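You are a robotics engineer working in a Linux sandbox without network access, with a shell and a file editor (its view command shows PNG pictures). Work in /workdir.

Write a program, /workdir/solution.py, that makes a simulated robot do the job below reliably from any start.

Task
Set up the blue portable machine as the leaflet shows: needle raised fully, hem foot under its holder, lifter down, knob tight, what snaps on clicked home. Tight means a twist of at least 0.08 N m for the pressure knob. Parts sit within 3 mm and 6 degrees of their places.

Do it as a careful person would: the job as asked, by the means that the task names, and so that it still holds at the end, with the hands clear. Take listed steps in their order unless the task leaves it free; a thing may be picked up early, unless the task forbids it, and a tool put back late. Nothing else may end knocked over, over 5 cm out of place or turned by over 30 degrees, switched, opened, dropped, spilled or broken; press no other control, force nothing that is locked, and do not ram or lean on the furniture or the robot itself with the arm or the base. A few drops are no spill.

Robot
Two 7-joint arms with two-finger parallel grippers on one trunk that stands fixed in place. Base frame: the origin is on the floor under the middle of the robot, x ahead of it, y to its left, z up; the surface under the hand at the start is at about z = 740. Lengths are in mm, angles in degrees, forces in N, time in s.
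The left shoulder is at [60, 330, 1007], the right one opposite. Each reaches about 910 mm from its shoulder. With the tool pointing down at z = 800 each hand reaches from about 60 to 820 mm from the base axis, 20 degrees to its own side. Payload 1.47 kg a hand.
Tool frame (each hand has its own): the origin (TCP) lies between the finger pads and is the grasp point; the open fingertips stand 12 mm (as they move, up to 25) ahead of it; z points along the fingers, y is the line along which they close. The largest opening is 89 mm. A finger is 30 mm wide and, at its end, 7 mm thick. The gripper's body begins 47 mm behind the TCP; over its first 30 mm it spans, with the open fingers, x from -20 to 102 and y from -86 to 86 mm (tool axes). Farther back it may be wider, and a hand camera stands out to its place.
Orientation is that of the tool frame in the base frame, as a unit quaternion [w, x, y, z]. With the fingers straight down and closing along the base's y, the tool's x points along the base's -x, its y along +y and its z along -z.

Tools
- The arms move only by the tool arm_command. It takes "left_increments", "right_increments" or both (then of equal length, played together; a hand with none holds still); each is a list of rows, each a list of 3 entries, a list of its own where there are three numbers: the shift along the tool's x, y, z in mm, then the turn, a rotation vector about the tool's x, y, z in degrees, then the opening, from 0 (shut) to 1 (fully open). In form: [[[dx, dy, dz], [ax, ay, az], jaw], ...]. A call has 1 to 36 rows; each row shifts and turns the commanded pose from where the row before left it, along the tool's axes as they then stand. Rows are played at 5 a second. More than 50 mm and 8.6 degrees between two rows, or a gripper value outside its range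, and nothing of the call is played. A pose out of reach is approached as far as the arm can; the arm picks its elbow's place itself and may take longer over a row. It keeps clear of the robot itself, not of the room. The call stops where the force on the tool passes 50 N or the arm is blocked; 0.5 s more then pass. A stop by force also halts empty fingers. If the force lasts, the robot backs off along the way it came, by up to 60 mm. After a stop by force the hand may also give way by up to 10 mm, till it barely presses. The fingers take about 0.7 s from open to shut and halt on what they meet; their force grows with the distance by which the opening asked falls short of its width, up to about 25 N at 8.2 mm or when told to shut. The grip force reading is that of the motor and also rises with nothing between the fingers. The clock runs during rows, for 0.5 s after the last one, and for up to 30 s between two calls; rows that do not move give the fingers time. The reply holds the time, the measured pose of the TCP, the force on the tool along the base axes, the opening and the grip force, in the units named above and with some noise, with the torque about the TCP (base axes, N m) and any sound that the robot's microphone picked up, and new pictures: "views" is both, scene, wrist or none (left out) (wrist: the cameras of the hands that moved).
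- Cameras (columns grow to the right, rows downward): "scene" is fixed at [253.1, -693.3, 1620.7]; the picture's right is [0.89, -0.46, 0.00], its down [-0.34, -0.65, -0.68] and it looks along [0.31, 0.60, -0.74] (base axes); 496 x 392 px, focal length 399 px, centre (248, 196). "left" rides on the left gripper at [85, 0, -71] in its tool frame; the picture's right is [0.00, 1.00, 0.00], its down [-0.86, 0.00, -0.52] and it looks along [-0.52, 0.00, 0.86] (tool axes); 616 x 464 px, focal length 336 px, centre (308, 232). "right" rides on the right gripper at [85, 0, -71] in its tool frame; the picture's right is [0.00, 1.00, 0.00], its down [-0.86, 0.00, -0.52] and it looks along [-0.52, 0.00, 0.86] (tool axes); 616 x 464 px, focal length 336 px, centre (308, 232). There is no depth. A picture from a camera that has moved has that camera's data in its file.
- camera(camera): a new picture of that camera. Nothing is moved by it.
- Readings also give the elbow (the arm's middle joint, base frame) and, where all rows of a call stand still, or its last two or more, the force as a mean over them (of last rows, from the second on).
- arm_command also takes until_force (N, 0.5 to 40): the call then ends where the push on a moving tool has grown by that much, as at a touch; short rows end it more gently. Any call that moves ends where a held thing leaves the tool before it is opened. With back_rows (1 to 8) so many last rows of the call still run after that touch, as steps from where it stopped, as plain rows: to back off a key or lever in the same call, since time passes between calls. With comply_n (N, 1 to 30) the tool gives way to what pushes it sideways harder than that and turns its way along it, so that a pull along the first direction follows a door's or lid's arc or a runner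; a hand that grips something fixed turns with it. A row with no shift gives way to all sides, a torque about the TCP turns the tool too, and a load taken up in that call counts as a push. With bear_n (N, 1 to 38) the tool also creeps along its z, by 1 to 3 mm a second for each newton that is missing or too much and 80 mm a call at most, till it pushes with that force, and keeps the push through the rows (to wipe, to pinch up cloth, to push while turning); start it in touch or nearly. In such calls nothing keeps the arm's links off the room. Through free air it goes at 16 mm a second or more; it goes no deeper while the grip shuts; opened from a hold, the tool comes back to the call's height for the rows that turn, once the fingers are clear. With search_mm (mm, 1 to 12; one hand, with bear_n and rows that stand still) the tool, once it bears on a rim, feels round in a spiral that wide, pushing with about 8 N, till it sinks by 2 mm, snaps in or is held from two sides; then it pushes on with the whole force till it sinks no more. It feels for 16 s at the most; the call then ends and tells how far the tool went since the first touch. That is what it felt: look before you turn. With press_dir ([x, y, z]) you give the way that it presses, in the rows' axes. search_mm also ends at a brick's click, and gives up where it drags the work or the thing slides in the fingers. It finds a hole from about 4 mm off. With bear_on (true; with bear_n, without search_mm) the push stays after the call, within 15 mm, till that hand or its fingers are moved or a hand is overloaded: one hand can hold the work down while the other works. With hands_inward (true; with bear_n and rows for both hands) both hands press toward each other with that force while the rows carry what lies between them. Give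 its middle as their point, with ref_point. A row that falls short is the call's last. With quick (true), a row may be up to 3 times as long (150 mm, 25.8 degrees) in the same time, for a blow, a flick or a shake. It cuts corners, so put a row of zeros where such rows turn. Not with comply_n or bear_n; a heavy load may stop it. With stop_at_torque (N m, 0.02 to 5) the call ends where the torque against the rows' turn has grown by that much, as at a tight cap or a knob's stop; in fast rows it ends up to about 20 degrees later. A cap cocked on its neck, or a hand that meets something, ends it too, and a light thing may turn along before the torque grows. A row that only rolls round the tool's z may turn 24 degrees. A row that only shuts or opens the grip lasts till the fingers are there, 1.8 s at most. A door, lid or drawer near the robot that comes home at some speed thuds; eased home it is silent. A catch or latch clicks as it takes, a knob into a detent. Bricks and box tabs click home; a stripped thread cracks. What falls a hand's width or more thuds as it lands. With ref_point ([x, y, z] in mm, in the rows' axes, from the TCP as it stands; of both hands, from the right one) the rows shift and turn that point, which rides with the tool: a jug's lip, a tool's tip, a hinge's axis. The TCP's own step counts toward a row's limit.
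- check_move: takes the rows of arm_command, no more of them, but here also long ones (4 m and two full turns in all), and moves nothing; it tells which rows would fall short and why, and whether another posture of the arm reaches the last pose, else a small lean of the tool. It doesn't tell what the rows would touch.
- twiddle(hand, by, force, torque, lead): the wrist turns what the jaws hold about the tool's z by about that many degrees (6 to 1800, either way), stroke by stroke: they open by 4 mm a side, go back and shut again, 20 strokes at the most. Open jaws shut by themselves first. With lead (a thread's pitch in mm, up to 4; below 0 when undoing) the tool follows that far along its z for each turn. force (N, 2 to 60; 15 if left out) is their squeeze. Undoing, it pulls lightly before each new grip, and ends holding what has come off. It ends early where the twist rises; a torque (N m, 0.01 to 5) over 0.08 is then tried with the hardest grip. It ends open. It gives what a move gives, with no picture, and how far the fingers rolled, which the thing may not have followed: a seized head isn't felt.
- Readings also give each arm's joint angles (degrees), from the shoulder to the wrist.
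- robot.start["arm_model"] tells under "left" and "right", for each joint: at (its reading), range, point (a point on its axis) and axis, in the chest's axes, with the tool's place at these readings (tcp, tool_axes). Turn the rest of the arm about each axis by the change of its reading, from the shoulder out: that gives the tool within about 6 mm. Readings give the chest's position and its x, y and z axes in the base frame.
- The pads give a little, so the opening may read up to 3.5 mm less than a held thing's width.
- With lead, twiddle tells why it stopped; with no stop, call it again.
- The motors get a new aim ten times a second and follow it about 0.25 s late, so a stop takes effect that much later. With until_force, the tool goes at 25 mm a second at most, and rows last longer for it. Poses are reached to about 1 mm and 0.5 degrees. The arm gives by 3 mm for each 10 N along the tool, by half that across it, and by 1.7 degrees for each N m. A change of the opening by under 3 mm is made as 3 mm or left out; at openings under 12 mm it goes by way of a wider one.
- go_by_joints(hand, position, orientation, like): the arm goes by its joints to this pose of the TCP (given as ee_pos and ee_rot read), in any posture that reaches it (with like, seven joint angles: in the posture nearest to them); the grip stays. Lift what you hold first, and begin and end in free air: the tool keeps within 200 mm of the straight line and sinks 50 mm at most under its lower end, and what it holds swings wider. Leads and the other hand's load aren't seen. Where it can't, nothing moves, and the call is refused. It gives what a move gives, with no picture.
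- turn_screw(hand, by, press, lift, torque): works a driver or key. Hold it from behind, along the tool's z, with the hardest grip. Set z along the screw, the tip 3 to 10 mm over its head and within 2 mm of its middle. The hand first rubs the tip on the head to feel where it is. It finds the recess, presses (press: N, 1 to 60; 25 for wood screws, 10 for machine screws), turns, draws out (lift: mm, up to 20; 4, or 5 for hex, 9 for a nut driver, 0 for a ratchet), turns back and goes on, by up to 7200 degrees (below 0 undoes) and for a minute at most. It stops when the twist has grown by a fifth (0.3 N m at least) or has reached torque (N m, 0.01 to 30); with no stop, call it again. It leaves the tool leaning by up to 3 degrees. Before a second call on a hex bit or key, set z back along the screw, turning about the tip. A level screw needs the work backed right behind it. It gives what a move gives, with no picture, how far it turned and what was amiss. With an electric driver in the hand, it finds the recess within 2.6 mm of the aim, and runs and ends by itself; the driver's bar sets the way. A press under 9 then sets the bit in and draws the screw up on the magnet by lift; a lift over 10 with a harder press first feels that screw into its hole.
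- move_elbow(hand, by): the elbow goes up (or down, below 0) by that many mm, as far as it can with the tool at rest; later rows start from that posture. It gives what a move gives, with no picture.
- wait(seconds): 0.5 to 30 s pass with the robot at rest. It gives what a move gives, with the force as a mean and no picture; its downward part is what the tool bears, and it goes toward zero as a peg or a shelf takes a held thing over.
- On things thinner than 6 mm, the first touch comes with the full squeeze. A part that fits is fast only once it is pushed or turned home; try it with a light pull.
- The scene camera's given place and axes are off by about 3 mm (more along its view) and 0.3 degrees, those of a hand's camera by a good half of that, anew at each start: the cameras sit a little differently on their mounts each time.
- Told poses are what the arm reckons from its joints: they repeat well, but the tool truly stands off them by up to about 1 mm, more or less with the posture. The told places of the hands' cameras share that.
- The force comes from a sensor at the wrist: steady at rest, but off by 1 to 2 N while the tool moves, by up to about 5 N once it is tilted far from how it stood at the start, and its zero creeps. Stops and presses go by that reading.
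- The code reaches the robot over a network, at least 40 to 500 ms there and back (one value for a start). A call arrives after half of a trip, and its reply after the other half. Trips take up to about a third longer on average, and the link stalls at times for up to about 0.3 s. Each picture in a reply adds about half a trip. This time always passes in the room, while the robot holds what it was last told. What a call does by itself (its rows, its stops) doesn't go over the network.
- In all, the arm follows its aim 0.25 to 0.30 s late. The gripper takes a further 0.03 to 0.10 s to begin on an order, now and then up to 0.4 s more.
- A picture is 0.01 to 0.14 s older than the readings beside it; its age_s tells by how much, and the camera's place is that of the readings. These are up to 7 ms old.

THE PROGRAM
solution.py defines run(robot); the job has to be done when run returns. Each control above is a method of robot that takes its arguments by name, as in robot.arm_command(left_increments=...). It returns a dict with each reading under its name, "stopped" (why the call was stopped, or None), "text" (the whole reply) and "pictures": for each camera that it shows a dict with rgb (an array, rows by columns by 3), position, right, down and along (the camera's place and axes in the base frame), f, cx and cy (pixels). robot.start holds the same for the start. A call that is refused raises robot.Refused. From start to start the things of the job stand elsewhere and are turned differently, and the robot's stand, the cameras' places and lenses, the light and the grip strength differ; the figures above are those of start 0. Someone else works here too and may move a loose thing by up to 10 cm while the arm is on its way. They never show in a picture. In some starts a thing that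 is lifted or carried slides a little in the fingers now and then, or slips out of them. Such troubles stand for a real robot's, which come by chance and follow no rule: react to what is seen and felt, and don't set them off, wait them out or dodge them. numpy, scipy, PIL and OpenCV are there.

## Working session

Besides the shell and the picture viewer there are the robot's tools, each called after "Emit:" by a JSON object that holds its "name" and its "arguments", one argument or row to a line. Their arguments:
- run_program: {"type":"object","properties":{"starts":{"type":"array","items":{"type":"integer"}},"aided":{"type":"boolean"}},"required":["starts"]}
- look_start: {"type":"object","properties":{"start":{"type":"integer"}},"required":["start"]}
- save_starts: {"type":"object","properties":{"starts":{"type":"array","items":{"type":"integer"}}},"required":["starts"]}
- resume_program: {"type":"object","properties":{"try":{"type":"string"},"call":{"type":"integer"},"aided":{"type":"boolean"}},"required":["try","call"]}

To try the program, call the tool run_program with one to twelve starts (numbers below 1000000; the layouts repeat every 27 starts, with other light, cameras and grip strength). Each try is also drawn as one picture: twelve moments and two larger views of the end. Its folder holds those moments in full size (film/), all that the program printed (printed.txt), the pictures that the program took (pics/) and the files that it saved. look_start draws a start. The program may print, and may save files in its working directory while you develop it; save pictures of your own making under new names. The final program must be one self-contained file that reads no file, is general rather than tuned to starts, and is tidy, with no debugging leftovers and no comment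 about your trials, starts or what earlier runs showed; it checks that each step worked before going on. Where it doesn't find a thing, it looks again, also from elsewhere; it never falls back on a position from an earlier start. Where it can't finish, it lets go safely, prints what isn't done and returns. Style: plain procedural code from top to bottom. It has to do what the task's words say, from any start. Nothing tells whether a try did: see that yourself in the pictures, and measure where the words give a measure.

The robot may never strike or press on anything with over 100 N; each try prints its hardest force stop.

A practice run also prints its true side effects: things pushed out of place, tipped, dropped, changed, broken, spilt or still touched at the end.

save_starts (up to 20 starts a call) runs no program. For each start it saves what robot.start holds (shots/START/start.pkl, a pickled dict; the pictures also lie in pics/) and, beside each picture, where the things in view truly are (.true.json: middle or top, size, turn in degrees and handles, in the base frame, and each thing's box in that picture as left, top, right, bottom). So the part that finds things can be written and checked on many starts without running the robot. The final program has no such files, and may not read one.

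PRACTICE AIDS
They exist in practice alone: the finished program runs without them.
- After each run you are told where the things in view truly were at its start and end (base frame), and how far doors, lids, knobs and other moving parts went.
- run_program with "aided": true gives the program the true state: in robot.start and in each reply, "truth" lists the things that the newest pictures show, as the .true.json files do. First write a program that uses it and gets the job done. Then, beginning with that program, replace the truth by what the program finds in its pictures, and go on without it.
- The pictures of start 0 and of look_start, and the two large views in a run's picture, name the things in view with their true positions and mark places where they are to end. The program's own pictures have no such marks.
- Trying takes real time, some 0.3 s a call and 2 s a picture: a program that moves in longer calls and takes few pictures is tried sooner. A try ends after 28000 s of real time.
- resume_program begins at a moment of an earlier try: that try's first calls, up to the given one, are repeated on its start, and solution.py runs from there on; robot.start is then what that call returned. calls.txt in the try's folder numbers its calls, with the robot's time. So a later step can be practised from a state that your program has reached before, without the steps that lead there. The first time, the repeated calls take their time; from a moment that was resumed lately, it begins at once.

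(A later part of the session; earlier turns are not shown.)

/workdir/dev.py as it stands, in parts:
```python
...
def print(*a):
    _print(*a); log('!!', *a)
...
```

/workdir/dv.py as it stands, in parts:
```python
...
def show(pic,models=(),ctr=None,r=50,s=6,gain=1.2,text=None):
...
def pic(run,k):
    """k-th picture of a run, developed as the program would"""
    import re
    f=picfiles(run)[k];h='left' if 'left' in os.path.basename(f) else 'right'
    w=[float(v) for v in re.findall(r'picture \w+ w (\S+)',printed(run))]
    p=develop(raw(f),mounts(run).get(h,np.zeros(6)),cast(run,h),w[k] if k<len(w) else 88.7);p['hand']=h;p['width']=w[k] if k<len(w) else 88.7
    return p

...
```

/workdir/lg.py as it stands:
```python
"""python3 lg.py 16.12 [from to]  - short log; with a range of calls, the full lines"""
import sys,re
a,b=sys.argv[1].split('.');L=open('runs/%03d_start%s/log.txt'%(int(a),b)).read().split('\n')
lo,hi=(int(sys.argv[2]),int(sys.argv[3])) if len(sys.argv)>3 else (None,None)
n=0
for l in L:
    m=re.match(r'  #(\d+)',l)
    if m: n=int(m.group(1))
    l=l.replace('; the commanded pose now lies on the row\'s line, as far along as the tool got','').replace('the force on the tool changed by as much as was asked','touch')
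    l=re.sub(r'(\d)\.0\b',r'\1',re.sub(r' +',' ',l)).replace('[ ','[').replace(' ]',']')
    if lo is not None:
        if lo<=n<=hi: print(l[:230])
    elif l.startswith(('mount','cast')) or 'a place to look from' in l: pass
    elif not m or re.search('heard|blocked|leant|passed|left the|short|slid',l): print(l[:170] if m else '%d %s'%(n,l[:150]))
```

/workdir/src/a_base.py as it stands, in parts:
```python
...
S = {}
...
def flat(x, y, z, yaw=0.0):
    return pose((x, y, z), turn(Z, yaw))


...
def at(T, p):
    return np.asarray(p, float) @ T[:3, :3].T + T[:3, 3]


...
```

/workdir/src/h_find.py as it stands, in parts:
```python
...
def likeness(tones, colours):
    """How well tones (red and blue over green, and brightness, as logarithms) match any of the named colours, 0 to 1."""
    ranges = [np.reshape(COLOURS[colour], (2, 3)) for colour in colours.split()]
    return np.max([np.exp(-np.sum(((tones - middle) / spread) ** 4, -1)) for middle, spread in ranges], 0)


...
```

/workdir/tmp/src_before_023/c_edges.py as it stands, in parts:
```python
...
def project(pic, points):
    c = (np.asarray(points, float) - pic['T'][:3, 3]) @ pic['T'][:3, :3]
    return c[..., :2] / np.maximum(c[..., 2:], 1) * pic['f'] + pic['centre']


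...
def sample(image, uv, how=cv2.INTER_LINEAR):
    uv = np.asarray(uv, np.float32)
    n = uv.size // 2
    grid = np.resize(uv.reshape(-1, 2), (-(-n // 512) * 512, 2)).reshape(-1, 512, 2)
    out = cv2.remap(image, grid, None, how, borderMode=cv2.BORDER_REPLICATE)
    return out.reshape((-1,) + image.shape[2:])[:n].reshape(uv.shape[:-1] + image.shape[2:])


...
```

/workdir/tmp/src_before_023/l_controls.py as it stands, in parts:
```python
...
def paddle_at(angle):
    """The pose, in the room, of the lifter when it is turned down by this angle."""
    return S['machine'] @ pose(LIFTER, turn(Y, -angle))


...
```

Emit:
{"name": "run_program", "arguments": {
  "starts": [6,12,7,15,13]
}}

```text
start 6: the program ran to its end; ended at 346 s after 229 calls; force stops 0; side effects: none; picture: runs/028_start6/film.png
truly, at the start (base frame, mm): bobbin case middle [564.0, 325.0, 750.0], turned -82.0 degrees; wound bobbin middle [564.0, 255.0, 750.0], turned -82.0 degrees; bed extension middle [426.0, -125.0, 765.0], turned 164.0 degrees; rolled hem foot middle [489.0, 316.0, 758.0], turned -82.0 degrees; spool felt middle [442.0, -397.0, 754.0], turned -70.0 degrees; cotton reel middle [559.0, -353.0, 765.0], turned -70.0 degrees; spool felt middle [465.0, -458.0, 754.0], turned -70.0 degrees; cotton reel middle [582.0, -414.0, 765.0], turned -70.0 degrees; hook cover middle [421.0, 35.0, 746.0], turned 2.0 degrees; unwound bobbin middle [504.0, 246.0, 750.0], turned -82.0 degrees; pressure knob middle [618.0, 245.0, 752.0], turned -82.0 degrees; spool post middle [616.0, -332.0, 784.0], turned -70.0 degrees; spool cap middle [500.0, -375.0, 751.0], turned -70.0 degrees; spool post middle [633.0, -379.0, 784.0], turned -70.0 degrees; spool cap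 middle [523.0, -436.0, 751.0], turned -70.0 degrees; foot lifter middle [611.0, -27.0, 890.0], turned to 0.1 degrees (shut 0.0, open 50.0)
truly, at the end (base frame, mm): bed extension middle [628.0, 105.0, 777.0], turned -90.0 degrees; spool felt middle [442.0, -397.0, 754.0], turned -70.0 degrees; cotton reel middle [559.0, -353.0, 765.0], turned -70.0 degrees; spool felt middle [465.0, -458.0, 754.0], turned -70.0 degrees; cotton reel middle [582.0, -414.0, 765.0], turned -70.0 degrees; hook cover middle [594.0, 34.0, 804.0], turned -90.0 degrees; unwound bobbin middle [504.0, 246.0, 750.0], turned -82.0 degrees; pressure knob middle [618.0, 245.0, 752.0], turned -82.0 degrees; spool post middle [616.0, -332.0, 784.0], turned -70.0 degrees; spool cap middle [500.0, -375.0, 751.0], turned -70.0 degrees; spool post middle [633.0, -379.0, 784.0], turned -70.0 degrees; spool cap middle [523.0, -436.0, 751.0], turned -70.0 degrees; balance wheel middle [648.0, -240.0, 926.0], turned to -0.0 degrees (shut 0.0, open 200.0); foot lifter middle [611.0, -27.0, 890.0], turned to 0.3 degrees (shut 0.0, open 50.0); spool parts tray middle [542.0, -408.0, 748.0], turned -70.0 degrees; hook parts tray middle [579.0, 292.0, 748.0], turned -82.0 degrees
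truly, parts that move: foot lifter turns from 0 (shut) to 50 (open) degrees: 0.1 at the start, 0.1 to 0.3 on the way, 0.3 at the end; balance wheel turns from 0 (shut) to 200 (open) degrees: -0 at the start, -0 to -0 on the way, -0 at the end; needle rod slides from -1 (shut) to 21 (open) mm: -0 at the start, -0 to -0 on the way, -0 at the end; foot holder slides from 0 (shut) to 9 (open) mm: 0.1 at the start, 0.1 to 0.1 on the way, 0.1 at the end
Trying again: the extension does not click
Not done: bed extension the extension does not click

start 12: the program ran to its end; ended at 179 s after 117 calls; force stops 0; side effects: none; picture: runs/028_start12/film.png
truly, at the start (base frame, mm): bobbin case middle [600.0, 289.0, 750.0], turned -88.0 degrees; wound bobbin middle [592.0, 218.0, 750.0], turned -88.0 degrees; bed extension middle [445.0, -29.0, 765.0], turned 114.0 degrees; rolled hem foot middle [524.0, 287.0, 758.0], turned -88.0 degrees; spool felt middle [600.0, -366.0, 754.0], turned -92.0 degrees; cotton reel middle [725.0, -371.0, 765.0], turned -92.0 degrees; spool felt middle [597.0, -431.0, 754.0], turned -92.0 degrees; cotton reel middle [722.0, -436.0, 765.0], turned -92.0 degrees; hook cover middle [423.0, 200.0, 746.0], turned -123.0 degrees; unwound bobbin middle [532.0, 216.0, 750.0], turned -88.0 degrees; pressure knob middle [645.0, 203.0, 752.0], turned -88.0 degrees; spool post middle [785.0, -373.0, 784.0], turned -92.0 degrees; spool cap middle [662.0, -368.0, 751.0], turned -92.0 degrees; spool post middle [783.0, -423.0, 784.0], turned -92.0 degrees; spool cap middle [659.0, -433.0, 751.0], turned -92.0 degrees; foot lifter middle [611.0, -27.0, 890.0], turned to 0.1 degrees (shut 0.0, open 50.0)
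truly, at the end (base frame, mm): bobbin case middle [600.0, 289.0, 750.0], turned -88.0 degrees; wound bobbin middle [592.0, 218.0, 750.0], turned -88.0 degrees; bed extension middle [628.0, 104.0, 777.0], turned -90.0 degrees; rolled hem foot middle [524.0, 287.0, 758.0], turned -88.0 degrees; spool felt middle [600.0, -366.0, 754.0], turned -92.0 degrees; cotton reel middle [725.0, -371.0, 765.0], turned -92.0 degrees; spool felt middle [597.0, -431.0, 754.0], turned -92.0 degrees; cotton reel middle [722.0, -436.0, 765.0], turned -92.0 degrees; hook cover middle [423.0, 200.0, 746.0], turned -123.0 degrees; unwound bobbin middle [532.0, 216.0, 750.0], turned -88.0 degrees; pressure knob middle [645.0, 203.0, 752.0], turned -88.0 degrees; spool post middle [785.0, -373.0, 784.0], turned -92.0 degrees; spool cap middle [662.0, -368.0, 751.0], turned -92.0 degrees; spool post middle [783.0, -423.0, 784.0], turned -92.0 degrees; spool cap middle [659.0, -433.0, 751.0], turned -92.0 degrees; balance wheel middle [648.0, -241.0, 926.0], turned to -0.0 degrees (shut 0.0, open 200.0)
truly, parts that move: foot lifter turns from 0 (shut) to 50 (open) degrees: 0.1 at the start, 0.1 to 0.2 on the way, 0.2 at the end; balance wheel turns from 0 (shut) to 200 (open) degrees: -0 at the start, -0 to -0 on the way, -0 at the end; needle rod slides from -1 (shut) to 21 (open) mm: -0 at the start, -0 to -0 on the way, -0 at the end; foot holder slides from 0 (shut) to 9 (open) mm: 0 at the start, 0 to 0 on the way, 0 at the end
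Trying again: the extension does not click
Not done: bed extension the extension does not click

start 7: the program ran to its end; ended at 204 s after 145 calls; force stops 0; side effects: none; picture: runs/028_start7/film.png
truly, at the start (base frame, mm): bobbin case middle [533.0, 311.0, 750.0], turned -109.0 degrees; wound bobbin middle [501.0, 248.0, 750.0], turned -109.0 degrees; bed extension middle [390.0, -143.0, 765.0], turned -151.0 degrees; rolled hem foot middle [462.0, 336.0, 758.0], turned -109.0 degrees; spool felt middle [555.0, -400.0, 754.0], turned -70.0 degrees; cotton reel middle [673.0, -358.0, 765.0], turned -70.0 degrees; spool felt middle [577.0, -462.0, 754.0], turned -70.0 degrees; cotton reel middle [694.0, -419.0, 765.0], turned -70.0 degrees; hook cover middle [437.0, 117.0, 746.0], turned -99.0 degrees; unwound bobbin middle [444.0, 267.0, 750.0], turned -109.0 degrees; pressure knob middle [545.0, 215.0, 752.0], turned -109.0 degrees; spool post middle [729.0, -338.0, 784.0], turned -70.0 degrees; spool cap middle [613.0, -379.0, 751.0], turned -70.0 degrees; spool post middle [746.0, -385.0, 784.0], turned -70.0 degrees; spool cap middle [635.0, -441.0, 751.0], turned -70.0 degrees; foot lifter middle [611.0, -27.0, 890.0], turned to 0.1 degrees (shut 0.0, open 50.0)
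truly, at the end (base frame, mm): bed extension middle [390.0, -143.0, 765.0], turned -151.0 degrees; rolled hem foot middle [639.0, 36.0, 805.0], turned -90.0 degrees; spool felt middle [555.0, -400.0, 754.0], turned -70.0 degrees; cotton reel middle [673.0, -358.0, 765.0], turned -70.0 degrees; spool felt middle [577.0, -462.0, 754.0], turned -70.0 degrees; cotton reel middle [694.0, -419.0, 765.0], turned -70.0 degrees; hook cover middle [437.0, 117.0, 746.0], turned -99.0 degrees; spool post middle [729.0, -338.0, 784.0], turned -70.0 degrees; spool cap middle [613.0, -379.0, 751.0], turned -70.0 degrees; spool post middle [746.0, -385.0, 784.0], turned -70.0 degrees; spool cap middle [635.0, -441.0, 751.0], turned -70.0 degrees; balance wheel middle [648.0, -239.0, 926.0], turned to 101.6 degrees (shut 0.0, open 200.0); hook parts tray middle [531.0, 275.0, 748.0], turned -109.0 degrees; portable machine middle [626.0, -46.0, 866.0], turned -90.0 degrees; foot lifter middle [627.0, -27.0, 855.0], turned to 49.9 degrees (shut 0.0, open 50.0)
truly, parts that move: foot lifter turns from 0 (shut) to 50 (open) degrees: 0.1 at the start, 0.1 to 49.9 on the way, 49.9 at the end; balance wheel turns from 0 (shut) to 200 (open) degrees: -0 at the start, -0 to 106.9 on the way, 101.6 at the end; foot holder slides from 0 (shut) to 9 (open) mm: 0.1 at the start, 0.1 to 9 on the way, 9 at the end
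Trying again: the lifter does not show
Not done: lower_lifter the lifter does not show

start 15: the program ran to its end; ended at 238 s after 156 calls; force stops 0; side effects: none; picture: runs/028_start15/film.png
truly, at the start (base frame, mm): bobbin case middle [512.0, 460.0, 750.0], turned -79.0 degrees; wound bobbin middle [515.0, 389.0, 750.0], turned -79.0 degrees; bed extension middle [443.0, 189.0, 765.0], turned 142.0 degrees; rolled hem foot middle [438.0, 447.0, 758.0], turned -79.0 degrees; spool felt middle [477.0, -171.0, 754.0], turned -82.0 degrees; cotton reel middle [601.0, -155.0, 765.0], turned -82.0 degrees; spool felt middle [485.0, -236.0, 754.0], turned -82.0 degrees; cotton reel middle [609.0, -219.0, 765.0], turned -82.0 degrees; hook cover middle [637.0, 476.0, 757.0], turned -161.0 degrees; unwound bobbin middle [456.0, 378.0, 750.0], turned -79.0 degrees; pressure knob middle [570.0, 382.0, 752.0], turned -79.0 degrees; spool post middle [660.0, -147.0, 784.0], turned -82.0 degrees; spool cap middle [538.0, -163.0, 751.0], turned -82.0 degrees; spool post middle [667.0, -196.0, 784.0], turned -82.0 degrees; spool cap middle [547.0, -228.0, 751.0], turned -82.0 degrees; balance wheel middle [648.0, -89.0, 926.0], turned to -0.0 degrees (shut 0.0, open 200.0)
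truly, at the end (base frame, mm): bobbin case middle [512.0, 460.0, 750.0], turned -79.0 degrees; wound bobbin middle [515.0, 389.0, 750.0], turned -79.0 degrees; bed extension middle [443.0, 188.0, 765.0], turned 142.0 degrees; rolled hem foot middle [640.0, 186.0, 805.0], turned -89.0 degrees; spool felt middle [477.0, -171.0, 754.0], turned -82.0 degrees; cotton reel middle [601.0, -155.0, 765.0], turned -82.0 degrees; spool felt middle [485.0, -236.0, 754.0], turned -82.0 degrees; cotton reel middle [609.0, -219.0, 765.0], turned -82.0 degrees; hook cover middle [637.0, 476.0, 757.0], turned -161.0 degrees; unwound bobbin middle [456.0, 378.0, 750.0], turned -79.0 degrees; pressure knob middle [570.0, 382.0, 752.0], turned -79.0 degrees; spool post middle [660.0, -147.0, 784.0], turned -82.0 degrees; spool cap middle [538.0, -163.0, 751.0], turned -82.0 degrees; spool post middle [667.0, -196.0, 784.0], turned -82.0 degrees; spool cap middle [547.0, -228.0, 751.0], turned -82.0 degrees; balance wheel middle [648.0, -89.0, 926.0], turned to 103.1 degrees (shut 0.0, open 200.0)
truly, parts that move: balance wheel turns from 0 (shut) to 200 (open) degrees: -0 at the start, -0 to 108.6 on the way, 103.1 at the end; foot lifter turns from 0 (shut) to 50 (open) degrees: 0.1 at the start, 0.1 to 49.9 on the way, 49.9 at the end; foot holder slides from 0 (shut) to 9 (open) mm: 0.1 at the start, 0.1 to 9 on the way, 9 at the end
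Trying again: the lifter does not show
Not done: lower_lifter the lifter does not show

start 13: the program ran to its end; ended at 203 s after 105 calls; force stops 0; side effects: none; picture: runs/028_start13/film.png
truly, at the start (base frame, mm): bobbin case middle [666.0, 360.0, 750.0], turned -93.0 degrees; wound bobbin middle [653.0, 290.0, 750.0], turned -93.0 degrees; bed extension middle [472.0, 3.0, 765.0], turned -73.0 degrees; rolled hem foot middle [591.0, 365.0, 758.0], turned -93.0 degrees; spool felt middle [542.0, -288.0, 754.0], turned -77.0 degrees; cotton reel middle [664.0, -260.0, 765.0], turned -77.0 degrees; spool felt middle [557.0, -352.0, 754.0], turned -77.0 degrees; cotton reel middle [678.0, -323.0, 765.0], turned -77.0 degrees; hook cover middle [544.0, 273.0, 756.0], turned 84.0 degrees; unwound bobbin middle [593.0, 294.0, 750.0], turned -93.0 degrees; pressure knob middle [704.0, 271.0, 752.0], turned -93.0 degrees; spool post middle [722.0, -246.0, 784.0], turned -77.0 degrees; spool cap middle [602.0, -274.0, 751.0], turned -77.0 degrees; spool post middle [733.0, -295.0, 784.0], turned -77.0 degrees; spool cap middle [617.0, -338.0, 751.0], turned -77.0 degrees; balance wheel middle [698.0, -190.0, 926.0], turned to -0.0 degrees (shut 0.0, open 200.0)
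truly, at the end (base frame, mm): bobbin case middle [666.0, 360.0, 750.0], turned -93.0 degrees; wound bobbin middle [653.0, 290.0, 750.0], turned -93.0 degrees; bed extension middle [472.0, 3.0, 765.0], turned -73.0 degrees; rolled hem foot middle [591.0, 365.0, 758.0], turned -93.0 degrees; spool felt middle [698.0, -33.0, 995.0], turned -26.0 degrees; cotton reel middle [664.0, -260.0, 765.0], turned -77.0 degrees; spool felt middle [557.0, -352.0, 754.0], turned -77.0 degrees; cotton reel middle [678.0, -323.0, 765.0], turned -77.0 degrees; hook cover middle [544.0, 273.0, 756.0], turned 84.0 degrees; unwound bobbin middle [593.0, 294.0, 750.0], turned -93.0 degrees; pressure knob middle [704.0, 271.0, 752.0], turned -93.0 degrees; spool post middle [722.0, -246.0, 784.0], turned -77.0 degrees; spool cap middle [602.0, -274.0, 751.0], turned -77.0 degrees; spool cap middle [617.0, -338.0, 751.0], turned -77.0 degrees; balance wheel middle [698.0, -189.0, 926.0], turned to -0.0 degrees (shut 0.0, open 200.0); spool parts tray middle [640.0, -312.0, 748.0], turned -77.0 degrees
truly, parts that move: balance wheel turns from 0 (shut) to 200 (open) degrees: -0 at the start, -0 to -0 on the way, -0 at the end; foot lifter turns from 0 (shut) to 50 (open) degrees: 0.1 at the start, 0.1 to 0.3 on the way, 0.3 at the end
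```

```bash
cd /workdir; python3 lg.py 28.12 88 118; echo; python3 lg.py 28.7 106 145; python3 lg.py 28.13 | grep -E "refus|OTHER|begin_at|====="
```

```text
 #88 t131 l [534.4 124.7 864.4] F [0. 0.3 -0.8] tz -0.03 w 88.8 
begin_at the place of the bed extension 0.2s ('left', 'cost 112', 'head 0 lean 40', [-39, 15, 64, 136, -96, 26, 107])
 #89 t132 l [534.7 124.7 864.4] F [0.1 0.5 -0.8] tz -0.02 w 88.8 
 #90 P13 picture left w 88.8
inspect [0.3 -0. 0.7 0.7 -1.6 0.4] 0.85
!! Trying again: the extension does not click
 #91 t134 l [540.2 293.5 993.2] F [0.1 0.5 -0.7] tz -0.02 w 88.8 travel 
 #92 t136 l [439.5 313.3 1130.5] F [0.1 0.5 -0.8] tz -0.02 w 88.8 
 OTHER POSTURE [6, -43, -2, 138, -4, 54, 6] [46, 8, -3, 89, -23, 61, 50] [39, 8, 4, 89, -24, 61, 51]
 #93 t138 r [555. 28.7 1134.8] F [0.2 0.5 -0.2] tz 0.00 w 88.8 travel 
begin_at a place to look from 0.1s ('right', 'cost 79', 'head 0 lean 31', [39, 8, 4, 89, -24, 61, 51])
 #94 t140 r [554.6 30.3 1135.5] F [0.2 0.1 0.4] tz -0.01 w 88.8 
 #95 P14 picture right w 88.8
machine [594.03, 34.87, 740, -0.16]
 #96 t142 r [439.8 -313.4 1129.9] F [0.2 0.3 0.3] tz -0.01 w 88.8 travel 
 #97 t144 l [526.5 106.2 999.9] F [0.9 0.3 -0.6] tz -0.01 w 88.8 travel 
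 #98 t146 l [453.3 159.4 904.3] F [-0.2 0.1 -0.6] tz -0.03 w 88.8 
 #99 t148 l [535.2 122.6 864.4] F [0.1 0.6 -1.1] tz -0.03 w 88.8 
begin_at the place of the bed extension 0.2s ('left', 'cost 120', 'head 0 lean 40', [76, 24, -38, 122, 127, -16, -87])
 #100 t149 l [535.3 123.2 864.3] F [0.1 0.5 -1.1] tz -0.03 w 88.8 
 #101 P15 picture left w 88.8
inspect [-0.6 0.8 0.9 0.3 -1.6 0.4] 0.85
 #102 t151 l [480.4 147.8 1124.2] F [0.4 0.6 -0.5] tz -0.02 w 88.8 travel 
 #103 t153 l [690.6 151.9 1139.1] F [0.6 0.8 -1.4] tz -0.03 w 88.8 
 #104 t155 l [565.5 192.1 898.7] F [0.8 0.2 -0.3] tz 0.00 w 88.8 
 #105 t157 l [652.5 167.2 859.2] F [0.6 0.1 -0.1] tz -0.00 w 88.8 
begin_at the side of the extension 0.2s ('left', 'cost 15', 'head -26 lean 30', [2, 33, 5, 94, 34, 55, -14])
 #106 t159 l [652.3 168.3 859.5] F [0.4 -0.2 0.] tz 0.00 w 0 
 #107 t161 l [652. 167.4 788.9] F [0.8 0.2 0.2] tz -0.00 w 0 
 #108 t163 l [653. 154.7 788.9] F [0.5 0.3 0.2] tz 0.00 w 0 until_force=5 
 #109 t166 l [654.8 152.2 788.8] F [-2.8 15.4 1.] tz 0.05 w 0 until_force=30 
 #110 t167 l [654.7 152.5 788.7] F [1.1 1.5 -0.6] tz -0.00 w 0 
 #111 t169 l [652.3 168.2 858.9] F [0.5 -0.2 -0.4] tz 0.01 w 0 
 #112 t171 l [652.4 168.2 859.1] F [0.4 -0.3 -0.3] tz -0.00 w 88.8 
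 #113 t174 l [535.4 123.7 864.9] F [0. 0.7 -0.9] tz -0.03 w 88.8 travel 
begin_at the place of the bed extension 0.1s ('left', 'cost 112', 'head 0 lean 40', [-39, 15, 64, 135, -96, 26, 106])
 #114 t175 l [535.7 123.7 864.9] F [0.1 0.7 -0.8] tz -0.03 w 88.8 
 #115 P16 picture left w 88.8
inspect [0.6 -0.3 0.9 0.7 -1.7 0.1] 0.87
!! Not done: bed extension the extension does not click
 #116 t177 l [539.9 293.4 992.4] F [0. 1. -1.] tz -0.00 w 88.8 travel 
 #117 t179 l [439.9 312.8 1130.1] F [0.1 0.4 -0.5] tz -0.02 w 88.8 


 #106 t152 l [565. 36.7 850.6] F [-1.9 1.1 0.6] tz -0.01 w 10.8 
begin_at the place of the hem foot 0.2s ('left', 'cost 71', 'head 0 lean 66', [50, 42, 1, 123, 57, -59, -14])
 #107 t153 l [564.6 36.4 850.6] F [-2.1 1. 0.6] tz -0.01 w 10.8 
 #108 P16 picture left w 10.8
held moved [-0.1 1.1 -0.2 -0. 0. -0.3] 0.75
marks [0.1 -1. 0.3 -0.1] 1.00 M [593. 34.9 740.3] -0.15
 #109 t154 l [592.2 34.2 834.5] F [-2.1 1. 0.8] tz -0.01 w 10.8 
 #110 t155 l [592.1 34.2 834.7] F [-2.2 0.9 0.6] tz -0.02 w 10.8 
 #111 P17 picture left w 10.8
held moved [-0.1 0.1 -0.1 0. 0. -0.4] 0.74
marks [0.1 -0.3 0.1 0.] 0.87 M [593.2 34.5 740.1] -0.14
 #112 t157 l [610.6 33.9 827.9] F [-1.9 1.3 1.] tz -0.00 w 10.8 
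 #113 t160 l [620.8 33.7 828.4] F [-2.7 1.2 0.9] tz -0.01 w 10.8 until_force=3 stopped in row 9 (left hand): touch
 #114 t160 l [620.1 33.8 826.9] F [-3. 1. 1.3] tz -0.00 w 10.8 until_force=3 
 #115 t162 l [620.8 33.6 826.6] F [-2.2 1.5 0.7] tz -0.01 w 14.8 
 #116 t164 l [592.4 34.1 833.9] F [-2.2 0.7 0.7] tz -0.01 w 14.8 
 #117 t165 l [564.9 36.6 851.2] F [-2. 0.8 0.3] tz -0.01 w 14.8 
begin_at the place of the hem foot 0.1s ('left', 'cost 64', 'head 0 lean 66', [50, 41, 1, 123, 58, -58, -14])
 #118 t166 l [565.2 36.2 851.] F [-1.9 0.8 0.5] tz 0.00 w 14.8 
 #119 P18 picture left w 14.8
inspect [-0.3 0.1 -1.8 0. 0.1 0.7] 0.72
fitted hem foot [-0.3 0.1 -1.8 0. 0.1 0.7] clicks 0
===== lower_lifter call 119 t 166 cpu 17
 #120 t168 l [512.2 66.2 1001.9] F [-2.6 0.9 0.9] tz 0.00 w 14.8 travel 
 #121 t170 l [565.3 36.3 1120.3] F [-2.3 0.9 0.5] tz -0.01 w 14.8 
 #122 t173 l [422.1 -184.8 1165.1] F [-0.1 -1. 0.3] tz -0.01 w 14.8 
 #123 t176 l [463.9 10.1 1175.1] F [-2.7 1.5 0.7] tz 0.00 w 14.8 
 #124 t177 l [510.1 -27.6 914.8] F [-2.5 1.8 1.] tz -0.01 w 14.8 
begin_at the lifter 0.5s ('left', 'cost 66', 'head 0 lean 92', [36, 26, 24, 131, -125, 87, 154])
 #125 t179 l [510.1 -27.5 914.9] F [-2.5 1.9 1.] tz 0.00 w 88.8 
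 #126 t180 l [510.1 -27.5 914.9] F [-2.5 1.9 1.1] tz -0.01 w 88.8 
 #127 P19 picture left w 88.8
lifter 24
 #128 t182 l [510.1 -27.5 914.9] F [-2.5 2. 1.] tz 0.00 w 0 
 #129 t184 l [580.9 -27.2 914.3] F [-2.4 1.8 0.8] tz -0.01 w 0 
 #130 t185 l [579. -27.5 908.3] F [-2.6 1.8 0.9] tz 0.00 w 0 until_force=15 
 #131 t186 l [579.4 -28. 900.] F [-2.6 1.5 1.9] tz -0.01 w 0 until_force=15 
 #132 t187 l [580.3 -27. 891.9] F [-2.4 2. 1.1] tz 0.00 w 0 until_force=15 
 #133 t188 l [582.9 -27.8 885.1] F [-2.6 1.6 1.1] tz 0.00 w 0 until_force=15 
 #134 t190 l [586. -27.3 878.8] F [-2.6 1.5 0.9] tz -0.01 w 0 until_force=15 heard: click
 #135 t191 l [589.5 -27.9 873.3] F [-2.5 1.8 0.7] tz -0.01 w 0 until_force=15 
 #136 t192 l [594.8 -27.2 866.6] F [-3. 1.5 1.] tz -0.01 w 0 until_force=15 
 #137 t195 l [509.8 -27.6 914.] F [-2.5 1.9 0.7] tz 0.00 w 0 
 #138 t197 l [509.8 -27.7 913.2] F [-2.5 1.8 0.6] tz 0.00 w 88.8 
 #139 t197 l [509.8 -27.7 913.3] F [-2.7 1.7 0.7] tz 0.00 w 88.8 
 #140 P20 picture left w 88.8
lifter the lifter does not show
!! Trying again: the lifter does not show
begin_at the lifter 0.3s ('left', 'cost 55', 'head 0 lean 92', [36, 26, 24, 131, -125, 87, 154])
 #141 t199 l [509.8 -27.7 913.3] F [-2.6 2. 0.7] tz -0.00 w 88.8 
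 #142 t200 l [509.8 -27.7 913.3] F [-2.6 2. 0.7] tz -0.00 w 88.8 
 #143 P21 picture left w 88.8
lifter the lifter does not show
!! Not done: lower_lifter the lifter does not show
 #144 t202 l [501.3 277.8 1003.2] F [-3. 3.2 0.5] tz -0.01 w 88.8 travel 
 #145 t204 l [439.4 313.9 1130.] F [-1.4 0.3 0.4] tz -0.00 w 88.8 

11  OTHER POSTURE [45, 8, -2, 89, -23, 61, 50] [4, -2, -1, 131, -4, 20, 6] [20, -2, -17, 131, -6, 21, 7]
14 ===== fit left spool post call 14 t 30 cpu 10
17 begin_at the left spool post 0.3s ('right', 'cost 52', 'head 17 lean 41', [-10, 28, -4, 107, -107, -23, 85])
31  refused [9, 39, -26, 80, -120, -37, 115] [16, 28, -19, 89, -80, -17, 76] it found no way there; nothing moved
32  refused [4, 28, -3, 84, -102, -12, 93] [24, 17, -13, 99, -39, 3, 37] it found no way there; nothing moved
35 begin_at the place of the left spool post 0.3s ('right', 'cost 13', 'head 24 lean 42', [30, 8, -5, 112, 2, 17, -2])
53 begin_at the place of the left spool post 0.1s ('right', 'cost 50', 'head 24 lean 42', [28, 8, -3, 113, 3, 16, -3])
62 begin_at the place of the left spool post 0.1s ('right', 'cost 54', 'head 24 lean 42', [27, 8, -3, 113, 3, 16, -2])
64 ===== fit left felt call 64 t 135 cpu 12
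66 begin_at the left felt 0.9s ('right', 'cost 33', 'head -25 lean 40', [29, 18, 9, 146, 82, -38, -26])
81  refused [29, 3, 7, 152, 94, -35, -40] [26, 4, 7, 134, 62, -12, -26] it found no way there; nothing moved
82  refused [26, 5, 7, 132, 71, -11, -35] [22, 5, 7, 116, 30, 12, -12] it found no way there; nothing moved
85 begin_at the place of the left felt 0.3s ('right', 'cost 8', 'head 24 lean 39', [20, 7, 5, 104, -2, 29, 2])
98 begin_at the place of the left felt 0.1s ('right', 'cost 3', 'head 24 lean 39', [19, 7, 6, 104, -3, 30, 2])
```

```bash
cd /workdir; python3 lg.py 28.12 72 87; python3 lg.py 28.6 | sed -n '/bed ext/,$p' | grep -E "inspect|heard|marks"; python3 lg.py 28.6 196 207 | grep until; python3 - <<'EOF'
from dv import *
S['machine']=flat(593.2,34.5,740.1,-.14)
points = np.array([(x, y, 3.5) for x in np.arange(-57, -34, 3) for y in np.arange(-10, 11, 4)])
ims=[show(pic('28.7',k),[at(paddle_at(a),points) for a in (0,50)],r=None,s=1.0) for k in (19,20)]
ims2=[show(pic('28.7',18),[],ctr=project(pic('28.7',18),at(S['machine'],(47,0,62))),r=58,s=4)[:464,:464], cv2.resize(cv2.imread('runs/028_start12/dbg_016_insp.jpg'),(464,464))]
cv2.imwrite('tmp/o.png',np.vstack([np.hstack(ims),np.hstack(ims2+[np.zeros((464,1232-928,3),np.uint8)])]))
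EOF
```

```text
 #72 t103 l [604.7 123.9 804.1] F [0. 0.5 -0.9] tz -0.03 w 64.4 
 #73 t105 l [604.4 124.4 827.6] F [0.1 0.7 -1.] tz -0.03 w 64.4 
 #74 t106 l [533.6 124.7 864.6] F [0.2 0.6 -1.1] tz -0.03 w 64.4 
begin_at the place of the bed extension 0.1s ('left', 'cost 103', 'head 0 lean 40', [-39, 15, 64, 136, -96, 26, 106])
 #75 t107 l [534. 124.2 864.8] F [0.3 0.6 -0.9] tz -0.03 w 64.4 
 #76 P12 picture left w 64.4
inspect [-0.6 17.1 0.5 0.2 -1.2 0.1] 0.49
 #77 t108 l [533.5 123.7 904.4] F [0.1 0.5 -1.] tz -0.04 w 64.4 travel 
 #78 t112 l [651.8 184.8 859.1] F [0.5 -0.3 -0.3] tz -0.00 w 64.4 
begin_at the side of the extension 0.1s ('left', 'cost 15', 'head -26 lean 29', [6, 32, -2, 94, 37, 57, -18])
 #79 t113 l [651.8 185.1 859.4] F [0.4 -0.2 -0.1] tz 0.00 w 0 
 #80 t115 l [651.2 185.3 789.9] F [0.4 -0.4 -0.2] tz -0.01 w 0 
 #81 t118 l [651.6 155.1 789.2] F [0.2 -0.1 0.] tz -0.01 w 0 until_force=5 
 #82 t121 l [652.6 153.8 789.2] F [-5.1 15.8 3.3] tz 0.07 w 0 until_force=30 
 #83 t122 l [653.1 154.7 788.8] F [0.5 0.2 0.3] tz 0.01 w 0 
 #84 t124 l [651.2 184.6 859.8] F [0.5 0. -0.5] tz 0.00 w 0 
 #85 t126 l [651.5 184.6 860.] F [0.5 -0.2 -0.4] tz 0.00 w 88.8 
 #86 t127 l [650.9 185.5 899.] F [0.4 0.1 -0.3] tz 0.01 w 88.8 travel 
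 #87 t129 l [598.4 237.5 846.] F [-0.1 0.1 -0.6] tz -0.01 w 88.8 
172 marks [0.2 1.3 -0.2 0.3] 0.81 M [593.2 34.7 739.8] 0.38
186 inspect [-0.3 16.6 -0.4 0.5 0.2 0.1] 0.50
203 inspect [1.1 -0.5 0. 0.5 0.1 -0.5] 0.93
211 inspect [0.4 -0.6 -0.3 0.6 0.1 0.2] 0.94
226 inspect [0.1 -0.3 0.6 0.7 -1.7 0.5] 0.79
```

View /workdir/tmp/o.png

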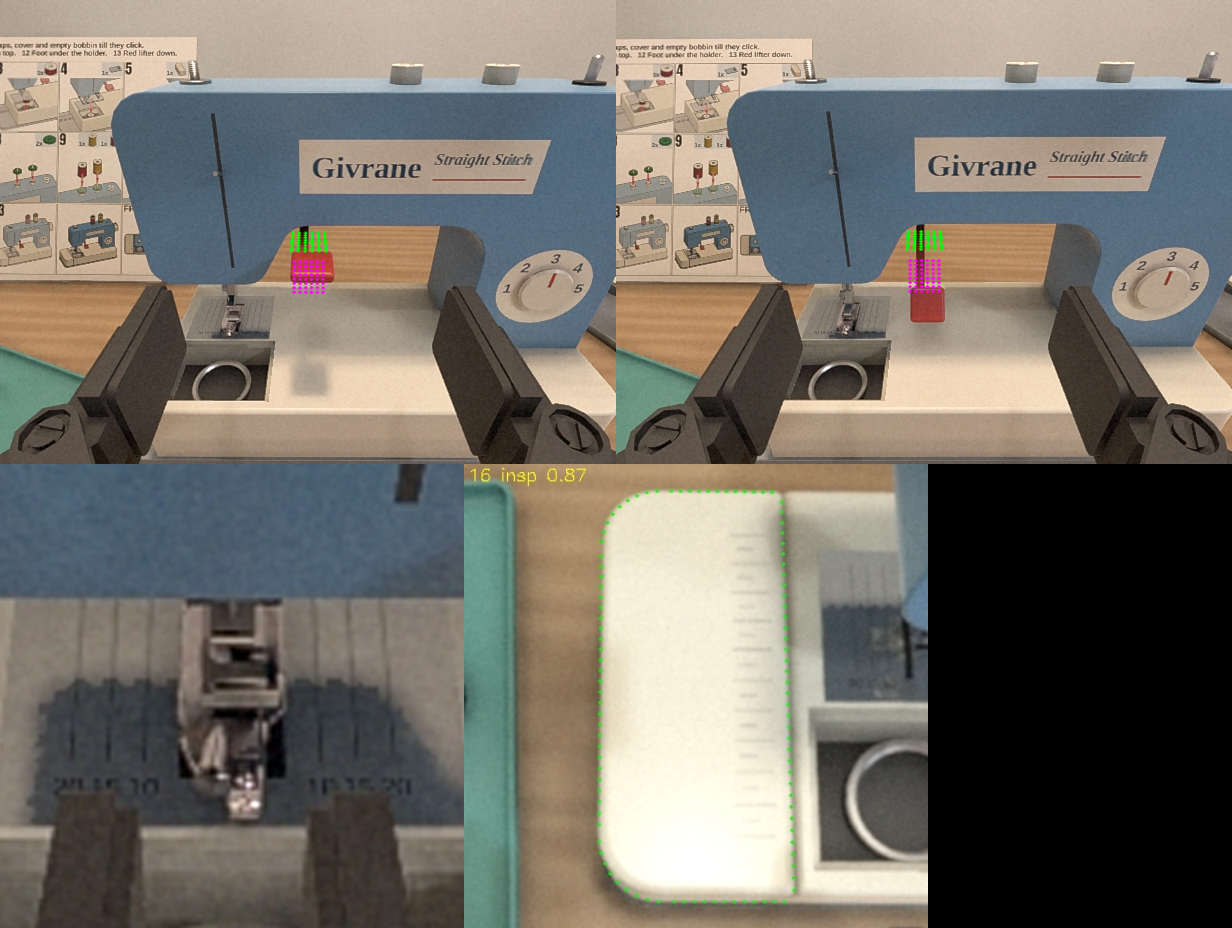

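```bash
cd /workdir; python3 - <<'EOF'
from dv import *
S['machine']=M=flat(593.2,34.5,740.1,-.14)
for run,Mx,ks in (('28.7',M,(19,20)),('24.7',flat(593.4,34.6,740,-.21),(0,1))):
  S['machine']=Mx
  for k in ks:
    p=pic(run,k)
    red=(likeness(p['tone'],'red')>0.5)
    a=50 if k==20 else 0.5
    P=paddle_at(a)
    xs=np.arange(-110,0,1.);ys=np.arange(-25,25,1.)
    for z in (3,):
        g=np.array([[(x,y,z) for y in ys] for x in xs])
        m=sample(red.astype(np.float32),project(p,at(P,g)))>0.5
        wide=m.sum(1)>14
        print(run,k,z,'x',xs[wide][[0,-1]] if wide.any() else None,'y',ys[m[wide].mean(0)>0.5][[0,-1]])
EOF
```

```text
28.7 19 3 x [-84. -56.] y [-13.   9.]
28.7 20 3 x [-77. -55.] y [-13.   9.]
24.7 0 3 x [-82. -56.] y [-17.   9.]
24.7 1 3 x [-81. -55.] y [-18.   9.]
```

```bash
cd /workdir; grep -l "lifter" runs/*/log.txt runs/*/printed.txt 2>/dev/null | head; grep -h "heard" runs/00*/printed.txt runs/01*/printed.txt runs/*/log.txt 2>/dev/null | sed 's/.*heard/heard/' | cut -c1-40 | sort | uniq -c; grep -n "lifter\|paddle" x1.py x2.py x3.py xlib.py 2>/dev/null | head -5; python3 - <<'EOF'
from dv import *
p=pic('28.7',19)
im=cv2.resize(p['rgb'][30:290,0:210,::-1],None,fx=4,fy=4,interpolation=cv2.INTER_CUBIC)
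cv2.imwrite('tmp/o.png',im)
EOF
ls tmp/*.png | head -50
```

```text
runs/014_start15/log.txt
runs/028_start15/log.txt
runs/028_start7/log.txt
runs/011_start0/printed.txt
runs/012_start0/printed.txt
runs/013_start1/printed.txt
runs/013_start13/printed.txt
runs/013_start14/printed.txt
runs/013_start15/printed.txt
runs/013_start17/printed.txt
      3 heard: click
      2 heard: pop
      8 heard: snap
      1 heard: snap | stopped in row 13 (right h
      1 heard: snap | stopped in row 14 (left ha
      1 heard: snap | stopped in row 6 (left han
      1 heard: thud | stopped (left hand): the h
x3.py:14:    o = vec(*t['balance wheel']['centre']) - (55, -275, 186) if 'balance wheel' in t else vec(*t['foot lifter']['centre']) - (18, -62, 150)
tmp/a.png
tmp/m.png
tmp/m1.png
tmp/m2.png
tmp/m3.png
tmp/o.png
```

```bash
cd /workdir; grep -H "heard: click" runs/*/printed.txt runs/*/log.txt | cut -c1-220; grep -l "foot lifter turns.*49" runs/*/* 2>/dev/null | head; grep -n -i "lifter\|paddle\|lever" runs/00[1-9]*/solution.py | cut -c1-160 | head
```

```text
runs/014_start15/log.txt:  #618 t875 r [583.3 123.4 878.5] F [-1.   1.1 -0.1] tz -0.00 w 0.0 until_force=15 heard: click
runs/028_start15/log.txt:  #142 t220 r [585.7 123.1 878.4] F [-1.1  0.8  0.3] tz -0.01 w 0.0 until_force=15 heard: click
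runs/028_start7/log.txt:  #134 t190 l [586.  -27.3 878.8] F [-2.6  1.5  0.9] tz -0.01 w 0.0 until_force=15 heard: click
```

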